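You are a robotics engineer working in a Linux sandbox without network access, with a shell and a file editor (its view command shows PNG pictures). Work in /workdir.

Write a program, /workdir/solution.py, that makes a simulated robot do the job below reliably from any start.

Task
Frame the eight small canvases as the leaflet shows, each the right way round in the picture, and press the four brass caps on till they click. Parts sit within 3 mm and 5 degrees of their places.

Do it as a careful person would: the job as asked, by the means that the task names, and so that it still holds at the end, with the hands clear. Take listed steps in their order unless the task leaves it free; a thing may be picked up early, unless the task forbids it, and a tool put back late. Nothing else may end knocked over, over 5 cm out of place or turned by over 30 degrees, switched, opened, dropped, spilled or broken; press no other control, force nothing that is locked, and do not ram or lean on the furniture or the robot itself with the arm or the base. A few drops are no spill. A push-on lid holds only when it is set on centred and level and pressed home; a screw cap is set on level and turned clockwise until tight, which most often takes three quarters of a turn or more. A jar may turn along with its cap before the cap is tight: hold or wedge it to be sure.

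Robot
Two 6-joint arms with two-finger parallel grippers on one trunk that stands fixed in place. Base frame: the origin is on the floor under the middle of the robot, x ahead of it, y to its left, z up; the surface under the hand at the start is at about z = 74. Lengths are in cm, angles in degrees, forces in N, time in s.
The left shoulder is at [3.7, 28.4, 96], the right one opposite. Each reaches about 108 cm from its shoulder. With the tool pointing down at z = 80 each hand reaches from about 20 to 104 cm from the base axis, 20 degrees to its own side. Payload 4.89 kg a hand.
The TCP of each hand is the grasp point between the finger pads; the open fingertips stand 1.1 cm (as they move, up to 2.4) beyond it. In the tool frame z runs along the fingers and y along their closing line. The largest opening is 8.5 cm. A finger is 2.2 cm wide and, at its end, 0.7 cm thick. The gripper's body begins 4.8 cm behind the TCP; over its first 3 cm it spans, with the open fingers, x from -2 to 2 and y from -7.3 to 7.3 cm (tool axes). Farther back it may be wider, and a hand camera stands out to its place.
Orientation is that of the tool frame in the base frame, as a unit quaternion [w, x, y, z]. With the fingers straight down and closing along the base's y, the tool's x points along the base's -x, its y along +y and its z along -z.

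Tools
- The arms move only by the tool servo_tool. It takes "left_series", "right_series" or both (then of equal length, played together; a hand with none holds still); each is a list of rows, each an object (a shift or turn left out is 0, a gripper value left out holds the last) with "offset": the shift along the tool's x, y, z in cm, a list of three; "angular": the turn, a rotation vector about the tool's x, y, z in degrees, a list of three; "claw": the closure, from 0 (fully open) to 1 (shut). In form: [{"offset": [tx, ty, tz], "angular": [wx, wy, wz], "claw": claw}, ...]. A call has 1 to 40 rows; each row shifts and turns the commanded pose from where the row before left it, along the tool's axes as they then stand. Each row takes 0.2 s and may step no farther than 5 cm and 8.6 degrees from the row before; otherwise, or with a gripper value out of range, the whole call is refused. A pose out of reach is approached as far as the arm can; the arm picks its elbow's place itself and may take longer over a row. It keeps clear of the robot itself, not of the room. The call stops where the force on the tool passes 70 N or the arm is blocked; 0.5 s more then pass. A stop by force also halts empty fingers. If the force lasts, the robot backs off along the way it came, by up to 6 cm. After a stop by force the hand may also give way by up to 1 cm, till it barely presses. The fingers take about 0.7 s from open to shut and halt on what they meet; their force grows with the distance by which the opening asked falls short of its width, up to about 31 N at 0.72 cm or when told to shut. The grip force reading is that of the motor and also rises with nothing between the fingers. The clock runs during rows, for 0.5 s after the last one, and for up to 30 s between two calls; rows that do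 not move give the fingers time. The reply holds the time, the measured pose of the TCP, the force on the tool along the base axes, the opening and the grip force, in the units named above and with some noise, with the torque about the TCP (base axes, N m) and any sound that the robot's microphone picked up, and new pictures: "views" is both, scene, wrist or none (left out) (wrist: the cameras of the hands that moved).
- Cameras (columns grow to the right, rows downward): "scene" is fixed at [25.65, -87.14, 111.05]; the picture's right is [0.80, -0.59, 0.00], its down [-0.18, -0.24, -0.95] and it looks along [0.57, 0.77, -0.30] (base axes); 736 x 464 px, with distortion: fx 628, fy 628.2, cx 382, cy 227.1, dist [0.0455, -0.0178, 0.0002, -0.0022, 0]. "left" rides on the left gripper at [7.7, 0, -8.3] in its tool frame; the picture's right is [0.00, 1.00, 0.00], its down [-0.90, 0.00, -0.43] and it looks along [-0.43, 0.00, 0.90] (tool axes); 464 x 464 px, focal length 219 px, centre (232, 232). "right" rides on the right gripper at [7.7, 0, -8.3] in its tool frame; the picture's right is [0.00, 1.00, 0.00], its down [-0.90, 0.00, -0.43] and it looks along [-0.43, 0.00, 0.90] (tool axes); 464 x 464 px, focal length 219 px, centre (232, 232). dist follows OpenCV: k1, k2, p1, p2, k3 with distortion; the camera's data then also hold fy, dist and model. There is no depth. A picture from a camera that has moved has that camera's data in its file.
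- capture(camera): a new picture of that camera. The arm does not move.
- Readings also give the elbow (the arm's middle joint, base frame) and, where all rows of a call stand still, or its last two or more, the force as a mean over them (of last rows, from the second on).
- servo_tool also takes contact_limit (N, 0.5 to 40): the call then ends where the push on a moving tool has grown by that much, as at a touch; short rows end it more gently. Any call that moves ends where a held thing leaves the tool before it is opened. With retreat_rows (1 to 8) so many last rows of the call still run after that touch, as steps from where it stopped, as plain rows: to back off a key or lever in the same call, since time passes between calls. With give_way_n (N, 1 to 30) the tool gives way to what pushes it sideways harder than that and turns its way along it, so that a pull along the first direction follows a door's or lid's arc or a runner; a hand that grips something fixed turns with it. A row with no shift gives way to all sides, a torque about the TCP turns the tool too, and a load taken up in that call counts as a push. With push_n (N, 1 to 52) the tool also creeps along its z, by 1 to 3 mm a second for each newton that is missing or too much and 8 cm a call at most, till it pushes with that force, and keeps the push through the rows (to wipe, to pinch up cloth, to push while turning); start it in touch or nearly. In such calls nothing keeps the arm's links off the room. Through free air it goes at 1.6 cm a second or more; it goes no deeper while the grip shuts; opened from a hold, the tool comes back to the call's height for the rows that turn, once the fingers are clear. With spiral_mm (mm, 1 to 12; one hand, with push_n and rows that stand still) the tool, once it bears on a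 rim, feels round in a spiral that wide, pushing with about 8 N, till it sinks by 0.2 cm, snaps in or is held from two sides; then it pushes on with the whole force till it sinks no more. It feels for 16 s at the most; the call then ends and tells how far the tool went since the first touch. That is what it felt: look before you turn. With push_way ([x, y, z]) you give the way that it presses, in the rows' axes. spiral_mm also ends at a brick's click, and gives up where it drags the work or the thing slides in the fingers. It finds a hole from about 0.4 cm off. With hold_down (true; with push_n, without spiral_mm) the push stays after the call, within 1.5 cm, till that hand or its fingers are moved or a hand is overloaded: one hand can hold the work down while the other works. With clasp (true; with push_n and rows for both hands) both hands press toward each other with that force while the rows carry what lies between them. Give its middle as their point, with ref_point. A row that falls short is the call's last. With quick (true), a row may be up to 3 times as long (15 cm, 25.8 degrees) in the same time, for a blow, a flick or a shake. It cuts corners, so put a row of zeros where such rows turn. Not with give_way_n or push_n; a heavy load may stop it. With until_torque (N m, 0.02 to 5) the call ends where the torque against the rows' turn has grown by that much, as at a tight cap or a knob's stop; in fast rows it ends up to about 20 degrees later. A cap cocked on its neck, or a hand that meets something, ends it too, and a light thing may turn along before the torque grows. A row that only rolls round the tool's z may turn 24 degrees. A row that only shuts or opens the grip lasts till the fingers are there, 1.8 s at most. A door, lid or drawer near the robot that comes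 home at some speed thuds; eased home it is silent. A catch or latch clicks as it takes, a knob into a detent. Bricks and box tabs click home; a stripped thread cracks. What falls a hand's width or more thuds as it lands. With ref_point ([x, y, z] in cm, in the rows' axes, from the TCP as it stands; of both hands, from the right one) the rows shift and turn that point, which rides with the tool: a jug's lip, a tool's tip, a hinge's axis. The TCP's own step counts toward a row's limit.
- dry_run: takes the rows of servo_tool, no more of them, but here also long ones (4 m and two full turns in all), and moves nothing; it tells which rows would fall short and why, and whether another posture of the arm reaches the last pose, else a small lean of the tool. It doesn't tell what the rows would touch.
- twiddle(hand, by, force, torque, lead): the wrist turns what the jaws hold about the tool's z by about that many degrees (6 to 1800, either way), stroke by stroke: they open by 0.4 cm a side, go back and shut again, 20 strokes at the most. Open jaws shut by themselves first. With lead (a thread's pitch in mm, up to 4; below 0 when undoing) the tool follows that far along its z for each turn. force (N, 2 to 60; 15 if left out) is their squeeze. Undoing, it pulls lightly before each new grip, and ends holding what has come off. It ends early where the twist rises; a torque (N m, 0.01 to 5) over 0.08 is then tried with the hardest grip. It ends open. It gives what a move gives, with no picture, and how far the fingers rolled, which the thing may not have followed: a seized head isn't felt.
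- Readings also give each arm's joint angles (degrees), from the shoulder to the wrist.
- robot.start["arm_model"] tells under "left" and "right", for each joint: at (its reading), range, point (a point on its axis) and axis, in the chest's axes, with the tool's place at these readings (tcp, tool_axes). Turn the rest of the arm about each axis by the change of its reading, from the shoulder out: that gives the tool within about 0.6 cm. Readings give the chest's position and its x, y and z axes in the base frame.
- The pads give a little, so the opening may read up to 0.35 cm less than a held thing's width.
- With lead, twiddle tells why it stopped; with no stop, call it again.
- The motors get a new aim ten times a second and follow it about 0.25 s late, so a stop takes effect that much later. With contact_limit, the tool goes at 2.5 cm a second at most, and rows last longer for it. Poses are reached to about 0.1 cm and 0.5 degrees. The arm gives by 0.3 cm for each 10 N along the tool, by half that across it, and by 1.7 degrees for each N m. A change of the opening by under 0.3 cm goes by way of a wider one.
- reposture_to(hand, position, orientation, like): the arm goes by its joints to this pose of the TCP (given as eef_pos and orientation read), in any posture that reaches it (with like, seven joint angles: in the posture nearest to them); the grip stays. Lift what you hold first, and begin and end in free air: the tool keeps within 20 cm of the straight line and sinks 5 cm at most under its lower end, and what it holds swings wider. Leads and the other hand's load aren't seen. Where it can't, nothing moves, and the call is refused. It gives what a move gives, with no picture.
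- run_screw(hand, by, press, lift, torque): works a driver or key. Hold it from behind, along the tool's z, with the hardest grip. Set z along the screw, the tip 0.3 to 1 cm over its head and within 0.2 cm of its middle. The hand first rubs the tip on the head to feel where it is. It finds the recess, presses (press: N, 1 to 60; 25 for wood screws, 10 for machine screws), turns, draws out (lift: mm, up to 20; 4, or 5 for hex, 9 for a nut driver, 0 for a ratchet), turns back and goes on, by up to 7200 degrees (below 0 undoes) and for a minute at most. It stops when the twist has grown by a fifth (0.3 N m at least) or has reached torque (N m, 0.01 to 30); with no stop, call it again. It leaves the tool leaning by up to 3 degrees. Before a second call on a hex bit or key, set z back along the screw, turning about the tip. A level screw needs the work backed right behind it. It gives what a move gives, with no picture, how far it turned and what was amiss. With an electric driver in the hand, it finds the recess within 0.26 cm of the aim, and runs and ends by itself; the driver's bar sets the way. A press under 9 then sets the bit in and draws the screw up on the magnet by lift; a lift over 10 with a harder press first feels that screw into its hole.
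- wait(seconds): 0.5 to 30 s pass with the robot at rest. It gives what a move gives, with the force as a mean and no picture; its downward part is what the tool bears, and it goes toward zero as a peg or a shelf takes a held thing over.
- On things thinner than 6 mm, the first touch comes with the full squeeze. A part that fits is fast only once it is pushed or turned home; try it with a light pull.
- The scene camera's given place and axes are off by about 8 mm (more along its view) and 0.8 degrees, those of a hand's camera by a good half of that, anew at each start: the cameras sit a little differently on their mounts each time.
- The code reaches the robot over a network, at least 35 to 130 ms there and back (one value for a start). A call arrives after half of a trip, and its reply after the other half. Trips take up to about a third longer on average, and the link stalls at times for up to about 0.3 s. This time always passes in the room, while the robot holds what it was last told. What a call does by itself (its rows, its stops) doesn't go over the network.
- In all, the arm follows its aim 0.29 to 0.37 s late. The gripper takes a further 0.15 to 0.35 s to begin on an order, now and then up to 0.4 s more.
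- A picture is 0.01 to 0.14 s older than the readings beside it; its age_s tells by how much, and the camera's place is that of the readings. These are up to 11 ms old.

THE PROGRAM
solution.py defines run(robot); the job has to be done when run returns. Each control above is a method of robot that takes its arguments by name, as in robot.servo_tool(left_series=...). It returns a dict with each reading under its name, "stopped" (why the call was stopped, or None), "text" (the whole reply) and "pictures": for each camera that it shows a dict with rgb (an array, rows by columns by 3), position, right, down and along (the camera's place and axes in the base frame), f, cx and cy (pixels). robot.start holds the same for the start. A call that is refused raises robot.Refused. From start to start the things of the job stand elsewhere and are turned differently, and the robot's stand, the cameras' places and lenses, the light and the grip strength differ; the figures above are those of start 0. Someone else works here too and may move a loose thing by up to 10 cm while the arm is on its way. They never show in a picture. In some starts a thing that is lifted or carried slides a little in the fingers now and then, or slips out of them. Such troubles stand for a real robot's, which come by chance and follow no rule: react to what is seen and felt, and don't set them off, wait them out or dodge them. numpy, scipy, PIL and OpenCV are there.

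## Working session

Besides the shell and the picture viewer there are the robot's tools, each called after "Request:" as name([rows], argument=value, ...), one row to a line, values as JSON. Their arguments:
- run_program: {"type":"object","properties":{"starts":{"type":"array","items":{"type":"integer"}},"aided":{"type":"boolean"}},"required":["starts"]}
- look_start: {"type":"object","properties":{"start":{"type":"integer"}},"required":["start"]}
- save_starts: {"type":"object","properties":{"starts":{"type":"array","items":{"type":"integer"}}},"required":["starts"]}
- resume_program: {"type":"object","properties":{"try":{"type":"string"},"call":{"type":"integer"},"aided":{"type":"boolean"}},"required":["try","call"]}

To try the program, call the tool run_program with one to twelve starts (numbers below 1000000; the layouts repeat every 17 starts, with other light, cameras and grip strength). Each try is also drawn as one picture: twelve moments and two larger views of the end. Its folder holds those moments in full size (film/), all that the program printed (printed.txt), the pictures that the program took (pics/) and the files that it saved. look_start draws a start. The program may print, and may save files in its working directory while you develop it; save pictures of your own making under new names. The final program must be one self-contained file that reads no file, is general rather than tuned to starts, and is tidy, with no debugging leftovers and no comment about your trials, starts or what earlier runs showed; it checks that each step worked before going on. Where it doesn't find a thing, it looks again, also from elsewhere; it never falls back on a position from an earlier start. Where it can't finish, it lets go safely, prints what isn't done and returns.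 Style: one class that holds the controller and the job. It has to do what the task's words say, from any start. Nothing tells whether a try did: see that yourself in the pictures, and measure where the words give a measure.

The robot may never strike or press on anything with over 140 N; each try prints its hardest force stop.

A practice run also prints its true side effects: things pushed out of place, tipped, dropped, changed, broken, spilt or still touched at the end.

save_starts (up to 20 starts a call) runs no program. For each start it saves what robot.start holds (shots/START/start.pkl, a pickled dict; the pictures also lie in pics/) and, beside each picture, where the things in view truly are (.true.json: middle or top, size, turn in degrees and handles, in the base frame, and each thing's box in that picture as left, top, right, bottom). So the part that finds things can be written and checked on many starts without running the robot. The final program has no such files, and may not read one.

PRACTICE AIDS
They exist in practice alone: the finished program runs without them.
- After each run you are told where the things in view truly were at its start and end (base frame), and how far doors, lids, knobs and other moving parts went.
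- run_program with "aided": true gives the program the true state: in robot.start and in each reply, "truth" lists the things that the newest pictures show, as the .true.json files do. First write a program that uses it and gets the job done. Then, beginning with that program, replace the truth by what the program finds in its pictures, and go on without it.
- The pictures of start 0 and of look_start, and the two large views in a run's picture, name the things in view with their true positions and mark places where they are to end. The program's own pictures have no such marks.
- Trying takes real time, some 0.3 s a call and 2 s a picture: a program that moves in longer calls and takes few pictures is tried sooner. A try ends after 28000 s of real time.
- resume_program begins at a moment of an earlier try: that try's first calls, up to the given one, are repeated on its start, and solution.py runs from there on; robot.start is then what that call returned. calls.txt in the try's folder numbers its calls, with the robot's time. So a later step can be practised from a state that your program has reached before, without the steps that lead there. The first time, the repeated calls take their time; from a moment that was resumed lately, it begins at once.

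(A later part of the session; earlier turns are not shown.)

View /workdir/v/a.png

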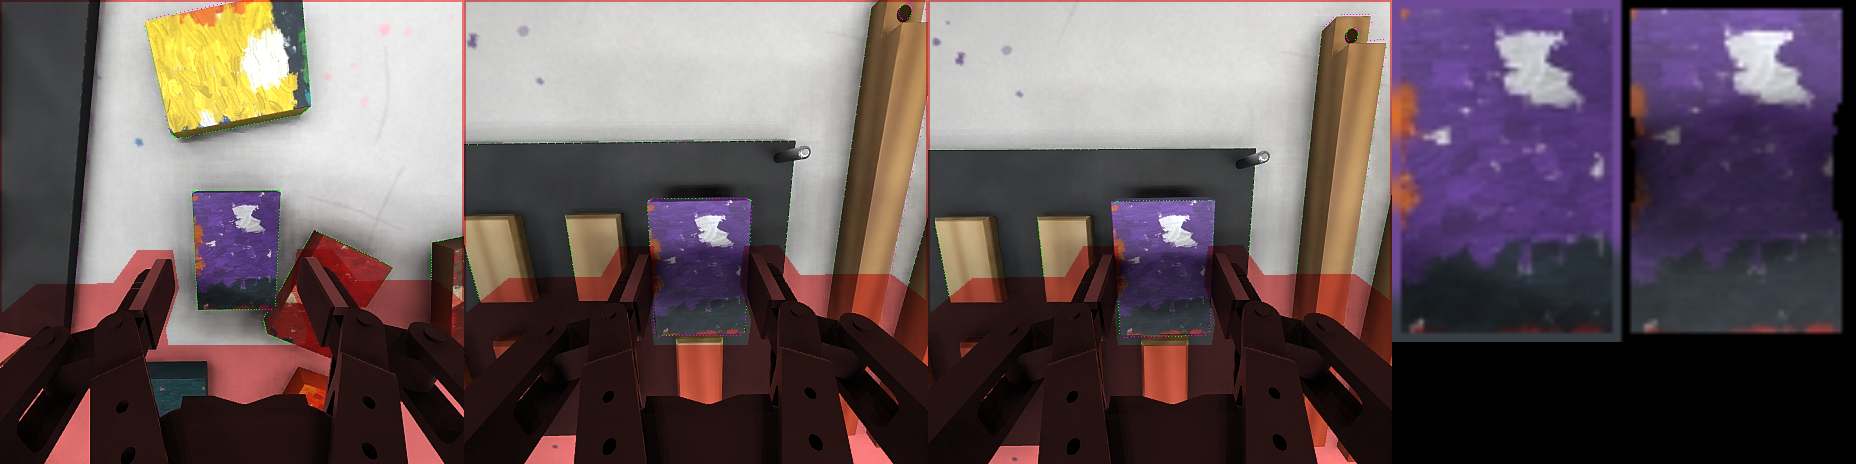

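```bash
cd /workdir/dev; ls -la; wc -l *.py; cat mk.sh; cat a_head.py b_geo.py
```

```text
total 13776
drwxr-xr-x 3 agent agent     4096 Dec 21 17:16 .
drwxr-xr-x 9 agent agent     4096 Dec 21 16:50 ..
drwxr-xr-x 2 agent agent     4096 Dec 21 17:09 __pycache__
-rw-r--r-- 1 agent agent     3603 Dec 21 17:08 a_head.py
-rw-r--r-- 1 agent agent    11757 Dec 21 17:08 b_geo.py
-rw-r--r-- 1 agent agent    14644 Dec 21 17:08 c_vis.py
-rw-r--r-- 1 agent agent     6037 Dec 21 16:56 cal.pkl
-rw-r--r-- 1 agent agent    14455 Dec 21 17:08 d_ctl.py
-rw-r--r-- 1 agent agent     4735 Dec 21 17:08 dbg.py
-rw-r--r-- 1 agent agent    15203 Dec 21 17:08 e_job.py
-rw-r--r-- 1 agent agent      106 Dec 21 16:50 mk.sh
-rw-r--r-- 1 agent agent     3272 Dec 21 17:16 off.py
-rw-r--r-- 1 agent agent      253 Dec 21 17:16 show.py
-rw-r--r-- 1 agent agent    59662 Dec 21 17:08 src.py
-rw-r--r-- 1 agent agent     1324 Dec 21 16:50 t_cal.py
-rw-r--r-- 1 agent agent      510 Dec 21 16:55 t_cal2.py
-rw-r--r-- 1 agent agent     2231 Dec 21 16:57 t_col.py
-rw-r--r-- 1 agent agent     2901 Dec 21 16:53 t_dim.py
-rw-r--r-- 1 agent agent     1088 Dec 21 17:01 t_find.py
-rw-r--r-- 1 agent agent      724 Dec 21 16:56 t_pin.py
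-rw-r--r-- 1 agent agent      946 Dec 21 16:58 t_res.py
-rw-r--r-- 1 agent agent 13908238 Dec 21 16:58 tex.pkl
    82 a_head.py
   278 b_geo.py
   283 c_vis.py
   282 d_ctl.py
    66 dbg.py
   305 e_job.py
    65 off.py
     4 show.py
  1230 src.py
    22 t_cal.py
    11 t_cal2.py
    33 t_col.py
    53 t_dim.py
    17 t_find.py
    16 t_pin.py
    15 t_res.py
  2762 total
cd /workdir/dev && cat a_head.py b_geo.py c_vis.py $(ls d_*.py e_*.py f_*.py g_*.py 2>/dev/null) > src.py
"""Frame eight mini canvases on their backing board and press the corner caps on.

Lengths are in cm, angles in degrees. A pose is a 4 x 4 matrix in the base frame. A thing's
own frame has its origin under its middle, z up and, for the board and rails, x lengthwise.
"""
from itertools import product
from types import SimpleNamespace

import cv2
import numpy as np
from scipy.spatial import ConvexHull, cKDTree
from scipy.spatial.transform import Rotation

TABLE = 74.0
ROOM = ((50, 122), (-80, 84))
SIDES = {'left': 1, 'right': -1}
OPEN = 8.55
CAMERA = (7.7, 0.0, -8.3)
CAMERA_AXES = np.array([[0, -0.9023, -0.4311], [1, 0, 0], [0, -0.4311, 0.9023]])

# The kit.
BOARD = (30.8, 23.0, 1.06)
BLOCK = (3.3, 5.8, 0.95)
CANVAS = (5.1, 7.6, 1.6)
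RAILS = {'long rail': (30.9, 2.0, 2.4), 'short rail': (23.1, 2.0, 2.4)}
CAP = (1.7, 1.7, 1.6)
SLOTS = [(x, y) for y in (4.45, -4.45) for x in (-9.6, -3.2, 3.2, 9.6)]
PINS = [(x, y) for x in (-14.45, 14.45) for y in (-10.55, 10.55)]
PIN_TOP = 4.4
FACE = np.dstack(np.meshgrid(np.linspace(-2.5, 2.5, 51), np.linspace(3.75, -3.75, 76), [CANVAS[2]]))

# The picture in reading order, the order in which the leaflet lays it, and a sketch of it.
COLOURS = ['blue', 'yellow', 'orange', 'purple', 'teal', 'green', 'brown', 'red']
LAYING = ['purple', 'orange', 'yellow', 'blue', 'red', 'brown', 'green', 'teal']
SKETCH = """
bbbbbbbbbb yyyyyyyyyy yyoooooooo pppppppppp
bbb.bbb.bb yyyyyyyyyy yooooooooo ppppp..ppp
bb.......b yyyyyyyyyy oooooooooo ppppp..ppp
b......... .yyyyyyyyy oooooooooo ppppp...pp
bbbbb..... .yyyyyyyyy oooooooooo oppppp..pp
bbbbbbbbbb yyyyyyyyyo oooooooooo oppppppppp
bbbbbbbbbb yyyyyyyyyo oooooooooo pppppppppp
bbbbbbbbbb yyyyyyyyyy oooooooooo pppppppppp
bbbbbbbbbb yyyyyyyyyy oooooooooo oppppppppp
bbbbbbbbbb yy.....yyy oooooooooo pppppppppp
bbbbbbbbbb yy.....yyy oooo#ooooo pppppppppp
bbbbbbbbby yy.....yyy yooooooooo pp#pp#####
bb####bbby yyy....o## oooooooooo p#########
########by ooy####### ###o##oo## ##########
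########## ########## ########## ##########
tttttttttt tggggggggg nnnn#nnnnn rrrrrrrrrr
ttttt-tttt tggggggggg nnnn#nnnnn rrrrrrrrrr
ttttt-tttt tggggggggg nnnn##nnnn rrrrrrrrrr
tttt..tttt tggggggggg nnnn#nnnnn rrrrrrrrrr
ttt...tttt gggggggggg nnnn#nnnnn rrrrrrrrrr
tttttttttt gggggggggg nnnn#nnnnn rrrrr-rrr-
tttttttttt gggggggggg nnnnn#nnnn rrr-------
tttttttttt gggggggggg nnnn##nn-- ----------
tttttttttt gggggggggg nnnn#nn--- -rrrrrrrrr
tttttttttt gggggggggg nnnnn----- rrrrrrrrrr
tttttttttg gggggggggg nnn-n--nnn rrrrrrrrrr
tttttttttg ggggggg--g -------nnn rrrrrrrrrr
tttttttttg gg-------- ---nnnnnnn rrrrrrrrrr
ttttttttgg g---g---g- nnnnnnnnnn rrrrrrrrrr
ttttttttg- ----gggggg nnnnnnnnnn rrrrrrrrrr
"""
LETTERS = dict(zip('byoptgnr.-#', COLOURS + ['white', 'cream', 'slate']))

# How things look in a picture that is scaled to make the table white.
PAINTS = {
    'table': (0.9, 0.9, 0.9), 'board': (0.28, 0.28, 0.28), 'hole': (0.3, 0.3, 0.3),
    'block': (0.9, 0.75, 0.54), 'rail': (0.76, 0.57, 0.37), 'brass': (0.55, 0.42, 0.15),
    'steel': (0.5, 0.5, 0.5), 'blue': (0.26, 0.41, 0.82), 'yellow': (1.05, 0.92, 0.3),
    'orange': (1.02, 0.52, 0.2), 'purple': (0.51, 0.34, 0.7), 'teal': (0.22, 0.65, 0.7),
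    'green': (0.35, 0.65, 0.39), 'brown': (0.57, 0.41, 0.31), 'red': (0.9, 0.27, 0.26),
    'white': (1.08, 1.08, 1.08), 'cream': (1.05, 0.98, 0.78), 'slate': (0.26, 0.29, 0.33),
}

# How far a fit may move a pose: along and about the thing's x, y and z.
STEADY = np.array([0.03, 0.03, 1e-4, 1e-4, 1e-4, 0.12])
LYING = np.array([2.0, 2.0, 1e-4, 1e-4, 1e-4, 15.0])
FREE = np.array([2.0, 2.0, 1.0, 10.0, 10.0, 15.0])


# ---------------------------------------------------------------- geometry

def flat(x=0.0, y=0.0, z=0.0, yaw=0.0):
    """The level pose at a point, turned about z."""
    c, s = np.cos(np.radians(yaw)), np.sin(np.radians(yaw))
    return np.array([[c, -s, 0, x], [s, c, 0, y], [0, 0, 1, z], [0, 0, 0, 1.0]])


def framed(place, axes):
    pose = np.eye(4)
    pose[:3, :3], pose[:3, 3] = axes, place
    return pose


def stepped(step):
    """The pose made of a shift and a rotation vector, six numbers in all."""
    return framed(step[:3], Rotation.from_rotvec(np.array(step[3:], float), degrees=True).as_matrix())


def step_between(first, second):
    """The shift and rotation vector, in the first pose's axes, that lead to the second."""
    step = inverse(first) @ second
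    return np.r_[step[:3, 3], Rotation.from_matrix(step[:3, :3]).as_rotvec(degrees=True)]


def inverse(pose):
    return framed(-pose[:3, 3] @ pose[:3, :3], pose[:3, :3].T)


def carried(pose, points):
    return np.asarray(points) @ pose[:3, :3].T + pose[:3, 3]


def raised(pose, by):
    return flat(z=by) @ pose


def yaw_of(pose):
    return np.degrees(np.arctan2(pose[1, 0] - pose[0, 1], pose[0, 0] + pose[1, 1]))


def tilt_of(pose):
    return np.degrees(np.arccos(np.clip(pose[2, 2], -1, 1)))


def wrapped(angle):
    return (angle + 180) % 360 - 180


def unit(vectors):
    return vectors / (np.linalg.norm(vectors, axis=-1, keepdims=True) + 1e-12)


def corners(low, high):
    return np.array(list(product(*zip(low, high))), float)


def slab(size, x=0.0, y=0.0, z=0.0):
    """The corners of a box that stands on the given point."""
    length, width, height = size
    return corners((x - length / 2, y - width / 2, z), (x + length / 2, y + width / 2, z + height))


def ring(radius, x, y, z, count=16):
    angles = np.arange(count) * 2 * np.pi / count
    return np.c_[x + radius * np.cos(angles), y + radius * np.sin(angles), np.full(count, z)]


# ---------------------------------------------------------------- models of the parts

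def ridge_points(points, spacing=0.2):
    """Rows of (point, direction, two face normals) along the edges of a convex solid."""
    hull = ConvexHull(points)
    rows = []
    for face, others in enumerate(hull.neighbors):
        for corner, other in enumerate(others):
            normals = hull.equations[[face, other], :3]
            if face < other and normals[0] @ normals[1] < 0.9999:
                a, b = points[np.delete(hull.simplices[face], corner)]
                length = np.linalg.norm(b - a)
                count = int(np.clip(length / spacing, 1, 60))
                ends = min(0.15 / length, 0.3)
                shares = ends + (1 - 2 * ends) * (np.arange(count) + 0.5) / count
                rows += [[a + share * (b - a), unit(b - a), *normals] for share in shares]
    return np.array(rows)


def skin_points(low, high):
    """Points all over a box, 0.7 apart at most."""
    lines = [np.linspace(a, b, int((b - a) / 0.7) + 2) for a, b in zip(low, high)]
    points = np.array(list(product(*lines)))
    return points[((points == low) | (points == high)).any(1)]


def new_thing(name, kind, size, solids, holes=()):
    """A thing made of convex solids, each given as (corner points, paint)."""
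    ridges = [(ridge_points(points), index) for index, (points, paint) in enumerate(solids)
              if paint != 'steel']
    for x, z, index in holes:
        out = ring(1.0, 0, 0, 0, 24)
        up = np.tile((0, 0, 1.0), (24, 1))
        rim = np.stack([(x, 0, z) + 0.35 * out, np.cross(up, out), up, -up - 0.01 * out], 1)
        ridges.append((rim, -1 - index))
    return SimpleNamespace(
        name=name, kind=kind, size=np.array(size), pose=None, place=None,
        skin=np.concatenate([skin_points(points.min(0), points.max(0)) for points, _ in solids]),
        low=np.array([points.min(0) for points, _ in solids]),
        high=np.array([points.max(0) for points, _ in solids]),
        paints=np.array([PAINTS[paint] for _, paint in solids]),
        ridges=np.concatenate([rows for rows, _ in ridges]),
        owners=np.concatenate([np.full(len(rows), index) for rows, index in ridges]))


def new_board():
    length, width, height = BLOCK
    solids = [(slab(BOARD), 'board')]
    for x, y in SLOTS:
        foot = slab((length, width, height - 0.3), x, y, BOARD[2])
        crown = slab((length - 0.33, width - 0.33, height), x, y, BOARD[2])
        solids.append((np.r_[foot, crown], 'block'))
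    solids += [(slab((0.55, 0.55, PIN_TOP - BOARD[2]), x, y, BOARD[2]), 'steel') for x, y in PINS]
    board = new_thing('board', 'board', BOARD, solids)
    crisp = (board.owners == 0) | (board.ridges[:, 0, 2] > BOARD[2] + height - 0.31)
    board.ridges, board.owners = board.ridges[crisp], board.owners[crisp]
    return board


def new_canvas(colour):
    canvas = new_thing(colour, 'canvas', CANVAS, [(slab(CANVAS), colour)])
    row, column = divmod(COLOURS.index(colour), 4)
    lines = SKETCH.split()[60 * row + column:60 * (row + 1):4]
    canvas.sketch = np.float32([[PAINTS[LETTERS[letter]] for letter in line] for line in lines])
    canvas.face = cv2.GaussianBlur(cv2.resize(canvas.sketch, FACE.shape[1::-1]), (0, 0), 1.5)
    return canvas


def new_rail(name):
    """A long rail has its half laps below, a short one above."""
    length, width, height = RAILS[name]
    lap = 0 if name == 'long rail' else height / 2
    solids = [(slab((length, width, height / 2), z=lap), 'rail'),
              (slab((length - 2 * width, width, height / 2), z=height / 2 - lap), 'rail')]
    holes = [(end * (length - width) / 2, lap + height / 2, 0) for end in (-1, 1)]
    return new_thing(name, 'rail', RAILS[name], solids, holes)


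def new_cap():
    profile = [(0.8, 0.0), (0.84, 0.2), (0.84, 1.13), (0.67, 1.36), (0.38, 1.52), (0.1, 1.57)]
    points = np.concatenate([ring(radius, 0, 0, z, 24) for radius, z in profile])
    return new_thing('cap', 'cap', CAP, [(points, 'brass')])


# ---------------------------------------------------------------- arm and gripper

def fingertip(gap):
    """How far the fingertips stand beyond the TCP at this opening."""
    return np.sqrt(5.75 ** 2 - (gap / 2 - 0.55) ** 2) - 3.3


def pointing(x, y, z, yaw=0.0, lean=0.0, roll=0.0):
    """A tool pose with the fingers down. At yaw 0 the camera is on the -x side. Lean swings the
    fingertips away from the camera's side, roll swings them along the closing line."""
    return flat(x, y, z, yaw) @ stepped([0, 0, 0, 0, 180 - lean, 0]) @ stepped([0, 0, 0, roll, 0, 0])


def backed(tool, by):
    return tool @ flat(z=-by)


def camera_at(x, y, z, yaw=0.0, lean=0.0):
    """The tool pose that puts the hand's camera at a point."""
    return pointing(x, y, z, yaw, lean) @ inverse(flat(*CAMERA))


def gripper_boxes(least, most):
    """Low and high corners of boxes round one half of a gripper that opens from least to most."""
    inner, outer, tip = least / 2, most / 2, fingertip(least)
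    return np.array([
        [(-1.1, inner, tip - 1.5), (1.1, outer + 0.7, tip)],
        [(-1.1, inner, tip - 4.0), (1.1, outer + 1.5, tip - 1.4)],
        [(-2.0, 0.0, -4.8), (2.0, min(outer + 4.0, 7.3), tip - 4.2)],
        [(-2.0, 0.0, -7.8), (2.0, 7.3, -4.8)],
        [(-4.5, 0.0, -26.0), (4.5, 5.0, -7.0)],
        [(4.0, 0.0, -12.0), (10.6, 2.8, -7.0)]]).transpose(1, 0, 2)


def distance_to_boxes(points, low, high):
    """The least distance from any of the points to any of the boxes; below 0 if one is inside."""
    if not len(points):
        return np.inf
    beyond = np.maximum(low[:, None] - points, points - high[:, None])
    return (np.linalg.norm(np.maximum(beyond, 0), axis=2) + np.minimum(beyond.max(2), 0)).min()


def arm_measures(start, hand):
    """The few lengths of an arm that decide what it can reach."""
    model = start['arm_model'][hand]
    points, normal = np.array(model['point']), np.array(model['axis'][1])
    tcp = np.array(model['tcp'])
    along = unit(tcp - points[6])
    wrist = tcp + along * ((points[5] - tcp) @ along)

    def apart(a, b):
        return np.linalg.norm(np.cross(a - b, normal))

    return SimpleNamespace(
        base=points[0] + start['chest position'], side=(wrist - points[0]) @ normal,
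        span=apart(points[1], points[3]) + apart(points[3], points[4]),
        link=apart(points[4], wrist), tool=np.linalg.norm(tcp - wrist))


def posture(arm, tool):
    """The reach to spare, the heading of the arm's plane and the last joint's angle."""
    along = tool[:3, 2]
    wrist = tool[:3, 3] - arm.tool * along - arm.base
    heading = np.arctan2(wrist[1], wrist[0]) - np.arcsin(np.clip(arm.side / np.hypot(*wrist[:2]), -1, 1))
    ahead = np.array([np.cos(heading), np.sin(heading), 0.0])
    link = unit(-along[2] * ahead + (0, 0, along @ ahead))
    spare = arm.span - np.hypot((wrist - arm.link * link) @ ahead, wrist[2] - arm.link * link[2])
    return spare, np.degrees(heading), np.degrees(np.arctan2(-link @ tool[:3, 1], -link @ tool[:3, 0]))


def strain(arm, tool):
    """How awkward it is to work at a pose and a little above it; infinite if out of reach."""
    spare, _, roll = posture(arm, raised(tool, 5))
    if spare < 0.6 or abs(roll) > 168:
        return np.inf
    return 2 * np.exp(-spare / 1.2) + 0.5 * (roll / 150) ** 2


def path(arm, start, goal, pace=4.5):
    """Poses from start to goal. The tool turns the way round that its last joint allows."""
    (_, *first), (_, *last) = posture(arm, start), posture(arm, goal)
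    turn = sum(last) - sum(first)
    turn += wrapped(yaw_of(goal @ inverse(start)) - turn)
    rest = step_between(flat(yaw=turn) @ start, goal) * (0, 0, 0, 1, 1, 1)
    shift = goal[:3, 3] - start[:3, 3]
    count = int(max(np.linalg.norm(shift) / pace, (abs(turn) + np.linalg.norm(rest)) / 8) + 0.999) or 1
    return [framed(start[:3, 3] + share * shift,
                   (flat(yaw=share * turn) @ start @ stepped(share * rest))[:3, :3])
            for share in np.arange(1, count + 1) / count]


def grips(part):
    """Ways to hold a level part: the tool's pose in the part's frame, width, style and cost.

    Grips of one style leave the part sitting alike in the fingers. A rail is held towards one
    end, so that the hand's camera sees that end.
    """
    if part.kind == 'canvas':
        ways, low = [(90, CANVAS[0]), (270, CANVAS[0]), (0, CANVAS[1]), (180, CANVAS[1])], 0.7
    elif part.kind == 'rail':
        ways, low = [(0, part.size[1]), (180, part.size[1])], 0.6
    else:
        ways, low = [(yaw, CAP[0]) for yaw in range(0, 360, 15)], 0.25
    slants = [(lean, 0) for lean in range(-42, 28, 6)]
    if part.kind == 'rail':
        slants += [(0, roll) for roll in (-28, -22, -16, -10, 10, 16, 22, 28)]
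    found = []
    for (yaw, width), (lean, roll) in product(ways, slants):
        sine, cosine = np.sin(np.radians(lean)), np.cos(np.radians(lean))
        opening = min(width + 1.6, OPEN)
        ahead = 0.9 * sine
        height = low + (1.1 if part.kind == 'cap' else 0.6) * abs(sine)
        if part.kind == 'rail':
            above = 10.7 * cosine - 7.7 * sine + height - part.size[2]
            sight = 7.7 * cosine + 10.7 * sine + above * np.tan(np.radians(18 - lean))
            ahead = min(sight - part.size[0] / 2 - 0.3, 0.0)
        if roll:
            height, opening = 0.3 + 2.5 * abs(np.sin(np.radians(roll))), 3.8
        tool = backed(flat(yaw=yaw) @ pointing(ahead, 0, height, 0, lean, roll), fingertip(width))
        found.append(SimpleNamespace(
            tool=tool, width=width, opening=opening, rolled=bool(roll),
            style=(yaw if part.kind == 'canvas' else 0, lean, roll),
            cost=(lean / 20) ** 2 + 2.5 * (width > 7) + (10 + abs(roll) / 4) * bool(roll)))
    return found
```

```bash
cd /workdir/dev; cat c_vis.py
```

```text
# ---------------------------------------------------------------- pictures

def project(view, points):
    """Pixels and depths of points in the base frame."""
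    local = carried(inverse(view.pose), points)
    depth = np.maximum(local[..., 2], 0.05)
    return local[..., :2] / depth[..., None] * view.focal + view.centre, depth


def rays_through(view, pixels):
    """Base-frame rays of unit depth."""
    local = np.concatenate([(pixels - view.centre) / view.focal, np.ones_like(pixels[..., :1])], -1)
    return local @ view.pose[:3, :3].T


def sample(image, pixels):
    return cv2.remap(image, np.clip(pixels, -99, 999).astype(np.float32), None, cv2.INTER_LINEAR)


def clear_of_hand(view):
    """1 where the picture shows the room, 0 where it shows the gripper or its own border."""
    mask = np.zeros(view.image.shape[:2], np.float32)
    mask[2:345, 2:-2] = 1
    half, tip = view.gap / 2, fingertip(view.gap)
    for side in (-1, 1):
        pad = corners((-1.25, side * (half - 0.12), tip - 4.2), (1.25, side * (half + 1.7), tip + 0.15))
        link = corners((-1.9, side * (half - 0.4), -5.0), (1.9, side * 7.3, tip - 3.3))
        for box in (pad, link):
            pixels = project(view, carried(view.tool, box))[0]
            cv2.fillConvexPoly(mask, cv2.convexHull(np.int32(pixels)), 0)
    return mask


def cast(eye, rays, things, own=None, owners=None):
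    """Depth and paint of what each ray meets first. A ray passes through its own solid."""
    depth = np.full(len(rays), np.inf)
    paint = np.tile(PAINTS['table'], (len(rays), 1))
    for thing in things:
        start = carried(inverse(thing.pose), eye)
        way = rays @ thing.pose[:3, :3] + 1e-9
        first, second = (thing.low[:, None] - start) / way, (thing.high[:, None] - start) / way
        enter, leave = np.minimum(first, second).max(2), np.maximum(first, second).min(2)
        enter[(enter > leave) | (enter < 0)] = np.inf
        if thing is own:
            enter[owners, np.arange(len(rays))] = np.inf
        nearer = enter.min(0) < depth
        depth[nearer] = enter.min(0)[nearer]
        paint[nearer] = thing.paints[enter.argmin(0)[nearer]]
    return depth, paint


def outline(view, thing, others):
    """The thing's visible outline: points, pixels, outward normals and expected colour steps."""
    eye = view.pose[:3, 3]
    points = carried(thing.pose, thing.ridges[:, 0])
    along, first, second = (thing.ridges[:, 1:] @ thing.pose[:3, :3].T).transpose(1, 0, 2)
    sight = points - eye
    pixels, depth = project(view, points)
    keep = ((sight * first).sum(1) * (sight * second).sum(1) < 0) & (depth > 2)
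    keep &= sample(view.clear, pixels[None])[0] > 0.99
    points, pixels, depth, along, first, second, sight, owners = (
        values[keep] for values in (points, pixels, depth, along, first, second, sight, thing.owners))
    if not len(points):
        return points, pixels, pixels, points
    across = np.cross(along, sight)
    across *= np.sign((across * (first + second)).sum(1))[:, None]
    normals = unit((across @ view.pose[:3, :3])[:, :2])
    in_hole = owners < 0
    owners = np.where(in_hole, -1 - owners, owners)
    hits = [cast(eye, rays_through(view, pixels + out * normals), [thing] + others, thing, owners)
            for out in (0.0, 1.0, 3.5, -3.5)]
    behind = np.where(in_hole[:, None], PAINTS['hole'], hits[1][1])
    steps = behind - thing.paints[owners]
    keep = (hits[0][0] > depth - 0.15) & (hits[3][0] > depth - 1.5)
    keep &= np.linalg.norm(steps, axis=1) > 0.15
    keep &= in_hole | (hits[1][1] == hits[2][1]).all(1)
    return points[keep], pixels[keep], normals[keep], unit(steps[keep])


def edge_offsets(view, pixels, normals, steps, reach):
    """How far along its normal each expected edge really lies, and how strong it is."""
    out = np.arange(-reach - 2.25, reach + 2.3, 0.5)
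    lines = pixels[:, None] + normals[:, None] * out[:, None]
    sideways = (normals[:, ::-1] * (1, -1))[:, None]
    profile = sum(sample(view.image, lines + k * sideways) for k in (-1, 0, 1)) / 3
    profile = np.einsum('nkc,nc->nk', profile, steps)
    clear = sample(view.clear, lines) > 0.99
    rise = (profile[:, 3:] - profile[:, :-3]) * (clear[:, 3:] & clear[:, :-3])
    out = (out[3:] + out[:-3]) / 2
    peak = (rise * np.exp(-0.5 * (out / reach) ** 2) * (abs(out) <= reach)).argmax(1)
    strength = rise[np.arange(len(rise)), peak]
    weight = np.maximum(rise - 0.5 * strength[:, None], 0) * (abs(out - out[peak, None]) <= 1.5)
    return (weight @ out) / (weight.sum(1) + 1e-9), strength


def edge_terms(view, thing, others, reach):
    """Offsets of the outline, their weights and their derivatives by the thing's and camera's pose."""
    points, pixels, normals, steps = outline(view, thing, others)
    if not len(points):
        return np.zeros(0), np.zeros(0), np.zeros((0, 12))
    offsets, strength = edge_offsets(view, pixels, normals, steps, reach)
    local = carried(inverse(view.pose), points)
    slope = np.c_[normals, -(normals * local[:, :2]).sum(1) / local[:, 2]] * view.focal / local[:, 2:]
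    own_slope = slope @ view.pose[:3, :3].T @ thing.pose[:3, :3]
    own_points = carried(inverse(thing.pose), points)
    slopes = np.c_[own_slope, np.radians(np.cross(own_points, own_slope)),
                   -slope, -np.radians(np.cross(local, slope))]
    return offsets, np.clip((strength - 0.03) / 0.07, 0, 1), slopes


def robust_step(offsets, weights, slopes, reach, drift, slack):
    """One Gauss-Newton step that discounts stray edges and keeps the drift within the slack."""
    prior = 1 / np.square(slack)
    step = np.zeros(len(slack))
    for scale in (1.0, 0.5, 0.25, 0.25):
        trust = weights / (1 + ((offsets - slopes @ step) / (scale * reach)) ** 2) ** 2
        normal = slopes.T @ (slopes * trust[:, None]) + np.diag(prior)
        step = np.linalg.solve(normal, slopes.T @ (trust * offsets) - prior * drift)
    return step, np.sqrt(np.diag(np.linalg.inv(normal)))


def fit_outline(thing, start, views, others, slack, reaches=(8, 5, 3, 2, 2)):
    """Moves a model from a starting pose onto its edges in the pictures.

    The result tells the pose, which share of the visible outline was found (support), how many
    outline points were visible (seen) and how uncertain each part of the pose remains (spread).
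    """
    model = SimpleNamespace(**vars(thing))
    model.pose = start
    for reach in reaches:
        terms = [edge_terms(view, model, others, reach) for view in views]
        offsets, weights, slopes = (np.concatenate(values) for values in zip(*terms))
        step, spread = robust_step(offsets, weights, slopes[:, :6], reach,
                                   step_between(start, model.pose), slack)
        model.pose = model.pose @ stepped(step)
    found = (abs(offsets - slopes[:, :6] @ step) < 1.2) & (weights > 0.3)
    ways = unit(slopes[:, :2])
    sides = [sign * ways[:, axis] > 0.8 for axis in (0, 1) for sign in (-1, 1)]
    worst = min([found[side].mean() for side in sides if side.sum() >= 6], default=0.0)
    return SimpleNamespace(pose=model.pose, support=(found.sum() / max(len(found), 1) + worst) / 2,
                           seen=len(found), spread=spread)


def face_seen(view, pose):
    """A canvas's face as the picture shows it at this pose, and where it is in clear view."""
    pixels = project(view, carried(pose, FACE))[0]
    clear = np.float32(sample(view.clear, pixels) > 0.99)
    clear[:2] = clear[-2:] = clear[:, :2] = clear[:, -2:] = 0
    return sample(view.image, pixels), clear


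def pattern(face, clear, blur):
    """A face's pattern, rid of shading and scaled to unit length."""
    def smooth(values, width):
        total = cv2.GaussianBlur(values * clear[..., None], (0, 0), width)
        return total / (cv2.GaussianBlur(clear, (0, 0), width)[..., None] + 1e-6)
    logs = np.log(face + 0.15)
    return unit(((smooth(logs, blur) - smooth(logs, 6 + 3 * blur)) * clear[..., None]).ravel())


def fit_face(canvas, start, view, slack, blurs=(4, 4, 4, 2, 2, 2, 1, 1, 1)):
    """Moves a canvas from a starting pose till its face matches the picture; tells how well."""
    pose, prior = start, 1 / np.square(slack)
    nudges = np.diag([0.03, 0.03, 0.05, 0.5, 0.5, 0.5])
    for blur in blurs:
        face, clear = face_seen(view, pose)
        if clear.mean() < 0.3:
            return SimpleNamespace(pose=start, support=0.0)
        wanted, seen = pattern(canvas.face, clear, blur), pattern(face, clear, blur)
        slopes = np.array([(pattern(face_seen(view, pose @ stepped(nudge))[0], clear, blur) - seen)
                           / nudge.sum() for nudge in nudges]) * 30
        step = np.linalg.solve(slopes @ slopes.T + np.diag(prior),
                               30 * slopes @ (wanted - seen) - prior * step_between(start, pose))
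        pose = pose @ stepped(step)
    return SimpleNamespace(pose=pose, support=float(wanted @ seen))


def ramp(values, zero, one):
    return np.clip((values - zero) / (one - zero), 0, 1)


def likeness(image, kind):
    """What a search for this kind of thing looks at: -1 to 1, or the hues for a canvas."""
    red, green, blue = image.transpose(2, 0, 1)
    if kind == 'canvas':
        return np.dstack([red - green, (red + green) / 2 - blue, 0.5 * (image.mean(2) - 0.6)])
    if kind == 'board':
        return 2 * ramp(image.min(2), 0.65, 0.45) - 1
    hue = (green - blue) / np.maximum(red - blue, 0.02)
    hue_fits = ramp(hue, 0.5, 0.6) if kind == 'cap' else ramp(hue, 0.25, 0.35) * ramp(hue, 0.8, 0.7)
    return 2 * ramp((red - blue) / (red + 0.1), 0.17, 0.3) * hue_fits - 1


def top_view(views, kind, grid, heights):
    """Likeness on a level grid: the least over the heights, mostly from the nearest pictures."""
    total, weights = 0.0, 1e-6
    for view in views:
        image = np.float32(likeness(view.image, kind))
        pixels = [project(view, grid + (0, 0, height))[0] for height in heights]
        clear = np.min([sample(view.clear, layer) for layer in pixels], 0) > 0.99
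        weight = (clear * (30 / np.linalg.norm(grid - view.pose[:3, 3], axis=2)) ** 8)[..., None]
        total = total + weight * np.atleast_3d(np.min([sample(image, layer) for layer in pixels], 0))
        weights = weights + weight
    return np.float32(total / weights)


def level_grid(window, cell, level):
    (x0, x1), (y0, y1) = window
    return np.dstack(np.meshgrid(np.arange(x0, x1, cell), np.arange(y0, y1, cell), [level], indexing='ij'))


def sightings(thing, views, window, level, count=6):
    """The poses on a level, best first, at which the pictures look most like the thing."""
    length, width, height = thing.size
    cell = 0.25 if thing.kind == 'cap' else 0.5
    grid = level_grid(window, cell, level)
    heights = [height] if thing.kind == 'canvas' else [0.2, height / 2, height - 0.2]
    top = top_view(views, thing.kind, grid, heights)
    span = np.ceil((np.hypot(length, width) / 2 + 1) / cell) * cell
    around = level_grid([(-span, span + cell / 2)] * 2, cell, 0.0)
    yaws = {'cap': [0], 'canvas': range(0, 360, 10)}.get(thing.kind, range(0, 180, 2))
    scores = []
    for yaw in yaws:
        x, y, _ = carried(flat(yaw=-yaw), around).transpose(2, 0, 1)
        beyond = np.maximum(abs(x) - length / 2, abs(y) - width / 2)
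        if thing.kind == 'cap':
            beyond = np.hypot(x, y) - length / 2
        inside, border = np.float32(beyond < -0.1), np.float32((beyond > 0.3) & (beyond < 1.2))
        if thing.kind == 'canvas':
            cells = np.dstack([(x / length + 0.5) * 10 - 0.5, (0.5 - y / width) * 15 - 0.5])
            hues = sample(likeness(thing.sketch, 'canvas'), np.clip(cells, 0, (9, 14))) * inside[..., None]
            match = sum(cv2.filter2D(top[..., k], -1, hues[..., k], borderType=0) for k in range(3))
            power = cv2.filter2D(np.square(top).sum(2), -1, inside, borderType=0)
            scores.append(2 * match / (power + np.square(hues).sum()))
        else:
            stress = np.where(abs(x) > length / 2 - 1.2, 0.6 * length / width, 1.0).clip(1)
            kernel = sum(sign * stress * area / (stress * area).sum()
                         for sign, area in ((1, inside), (-1, border)))
            scores.append(cv2.filter2D(top, -1, kernel / 2, borderType=0))
    best, turn = np.max(scores, 0), np.argmax(scores, 0)
    peaks = np.argwhere((best >= cv2.dilate(best, np.ones((7, 7)))) & (best > 0.3))
    peaks = sorted(map(tuple, peaks), key=lambda peak: -best[peak])[:count]
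    return [flat(*grid[peak], yaws[turn[peak]]) for peak in peaks]


def table_outline(views):
    """The outline of the largest white, level area."""
    grid = level_grid(ROOM, 0.5, TABLE)
    white = np.uint8(top_view(views, 'board', grid, [0.0])[..., 0] < -0.5)
    white = cv2.morphologyEx(white, cv2.MORPH_OPEN, np.ones((3, 3)))
    contours, _ = cv2.findContours(white, cv2.RETR_EXTERNAL, cv2.CHAIN_APPROX_SIMPLE)
    hull = cv2.convexHull(max(contours, key=cv2.contourArea))[:, 0]
    return ConvexHull(grid[hull[:, 1], hull[:, 0], :2]).equations


def standing_points(views):
    """Points well above the table on which three neighbouring pictures agree: the leaflets."""
    patch = np.dstack(np.meshgrid(np.arange(-4.0, 5), np.arange(-4.0, 5))).reshape(-1, 2)
    depths = 1 / np.linspace(1 / 18, 1 / 62, 150)
    found = [np.zeros((0, 3))]
    for view in views:
        grey = view.image.mean(2)
        pixels = cv2.goodFeaturesToTrack(grey, 250, 0.03, 5, mask=cv2.erode(np.uint8(view.clear), np.ones((9, 9))))
        if pixels is None:
            continue
        wanted = sample(grey, pixels + patch)
        wanted = unit(wanted - wanted.mean(1, keepdims=True))
        points = view.pose[:3, 3] + rays_through(view, pixels) * depths[:, None]
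        scores = []
        for other in sorted(views, key=lambda v: np.linalg.norm(v.pose[:3, 3] - view.pose[:3, 3]))[1:5]:
            there = project(other, points)[0]
            seen = sample(other.image.mean(2), (there[:, :, None] + patch).reshape(len(points), -1, 2))
            seen = seen.reshape(*points.shape[:2], -1)
            match = np.einsum('ndp,np->nd', unit(seen - seen.mean(2, keepdims=True)), wanted)
            match = cv2.dilate(np.float32(match), np.ones((1, 3)))
            scores.append(match * (sample(other.clear, there) > 0.99))
        agreed = np.sort(scores, 0)[-2]
        found.append(points[np.arange(len(points)), agreed.argmax(1)][agreed.max(1) > 0.75])
    points = np.concatenate(found)
    points = points[points[:, 2] > TABLE + 3]
    return points[cKDTree(points).query_ball_point(points, 2.5, return_length=True) >= 4]
```

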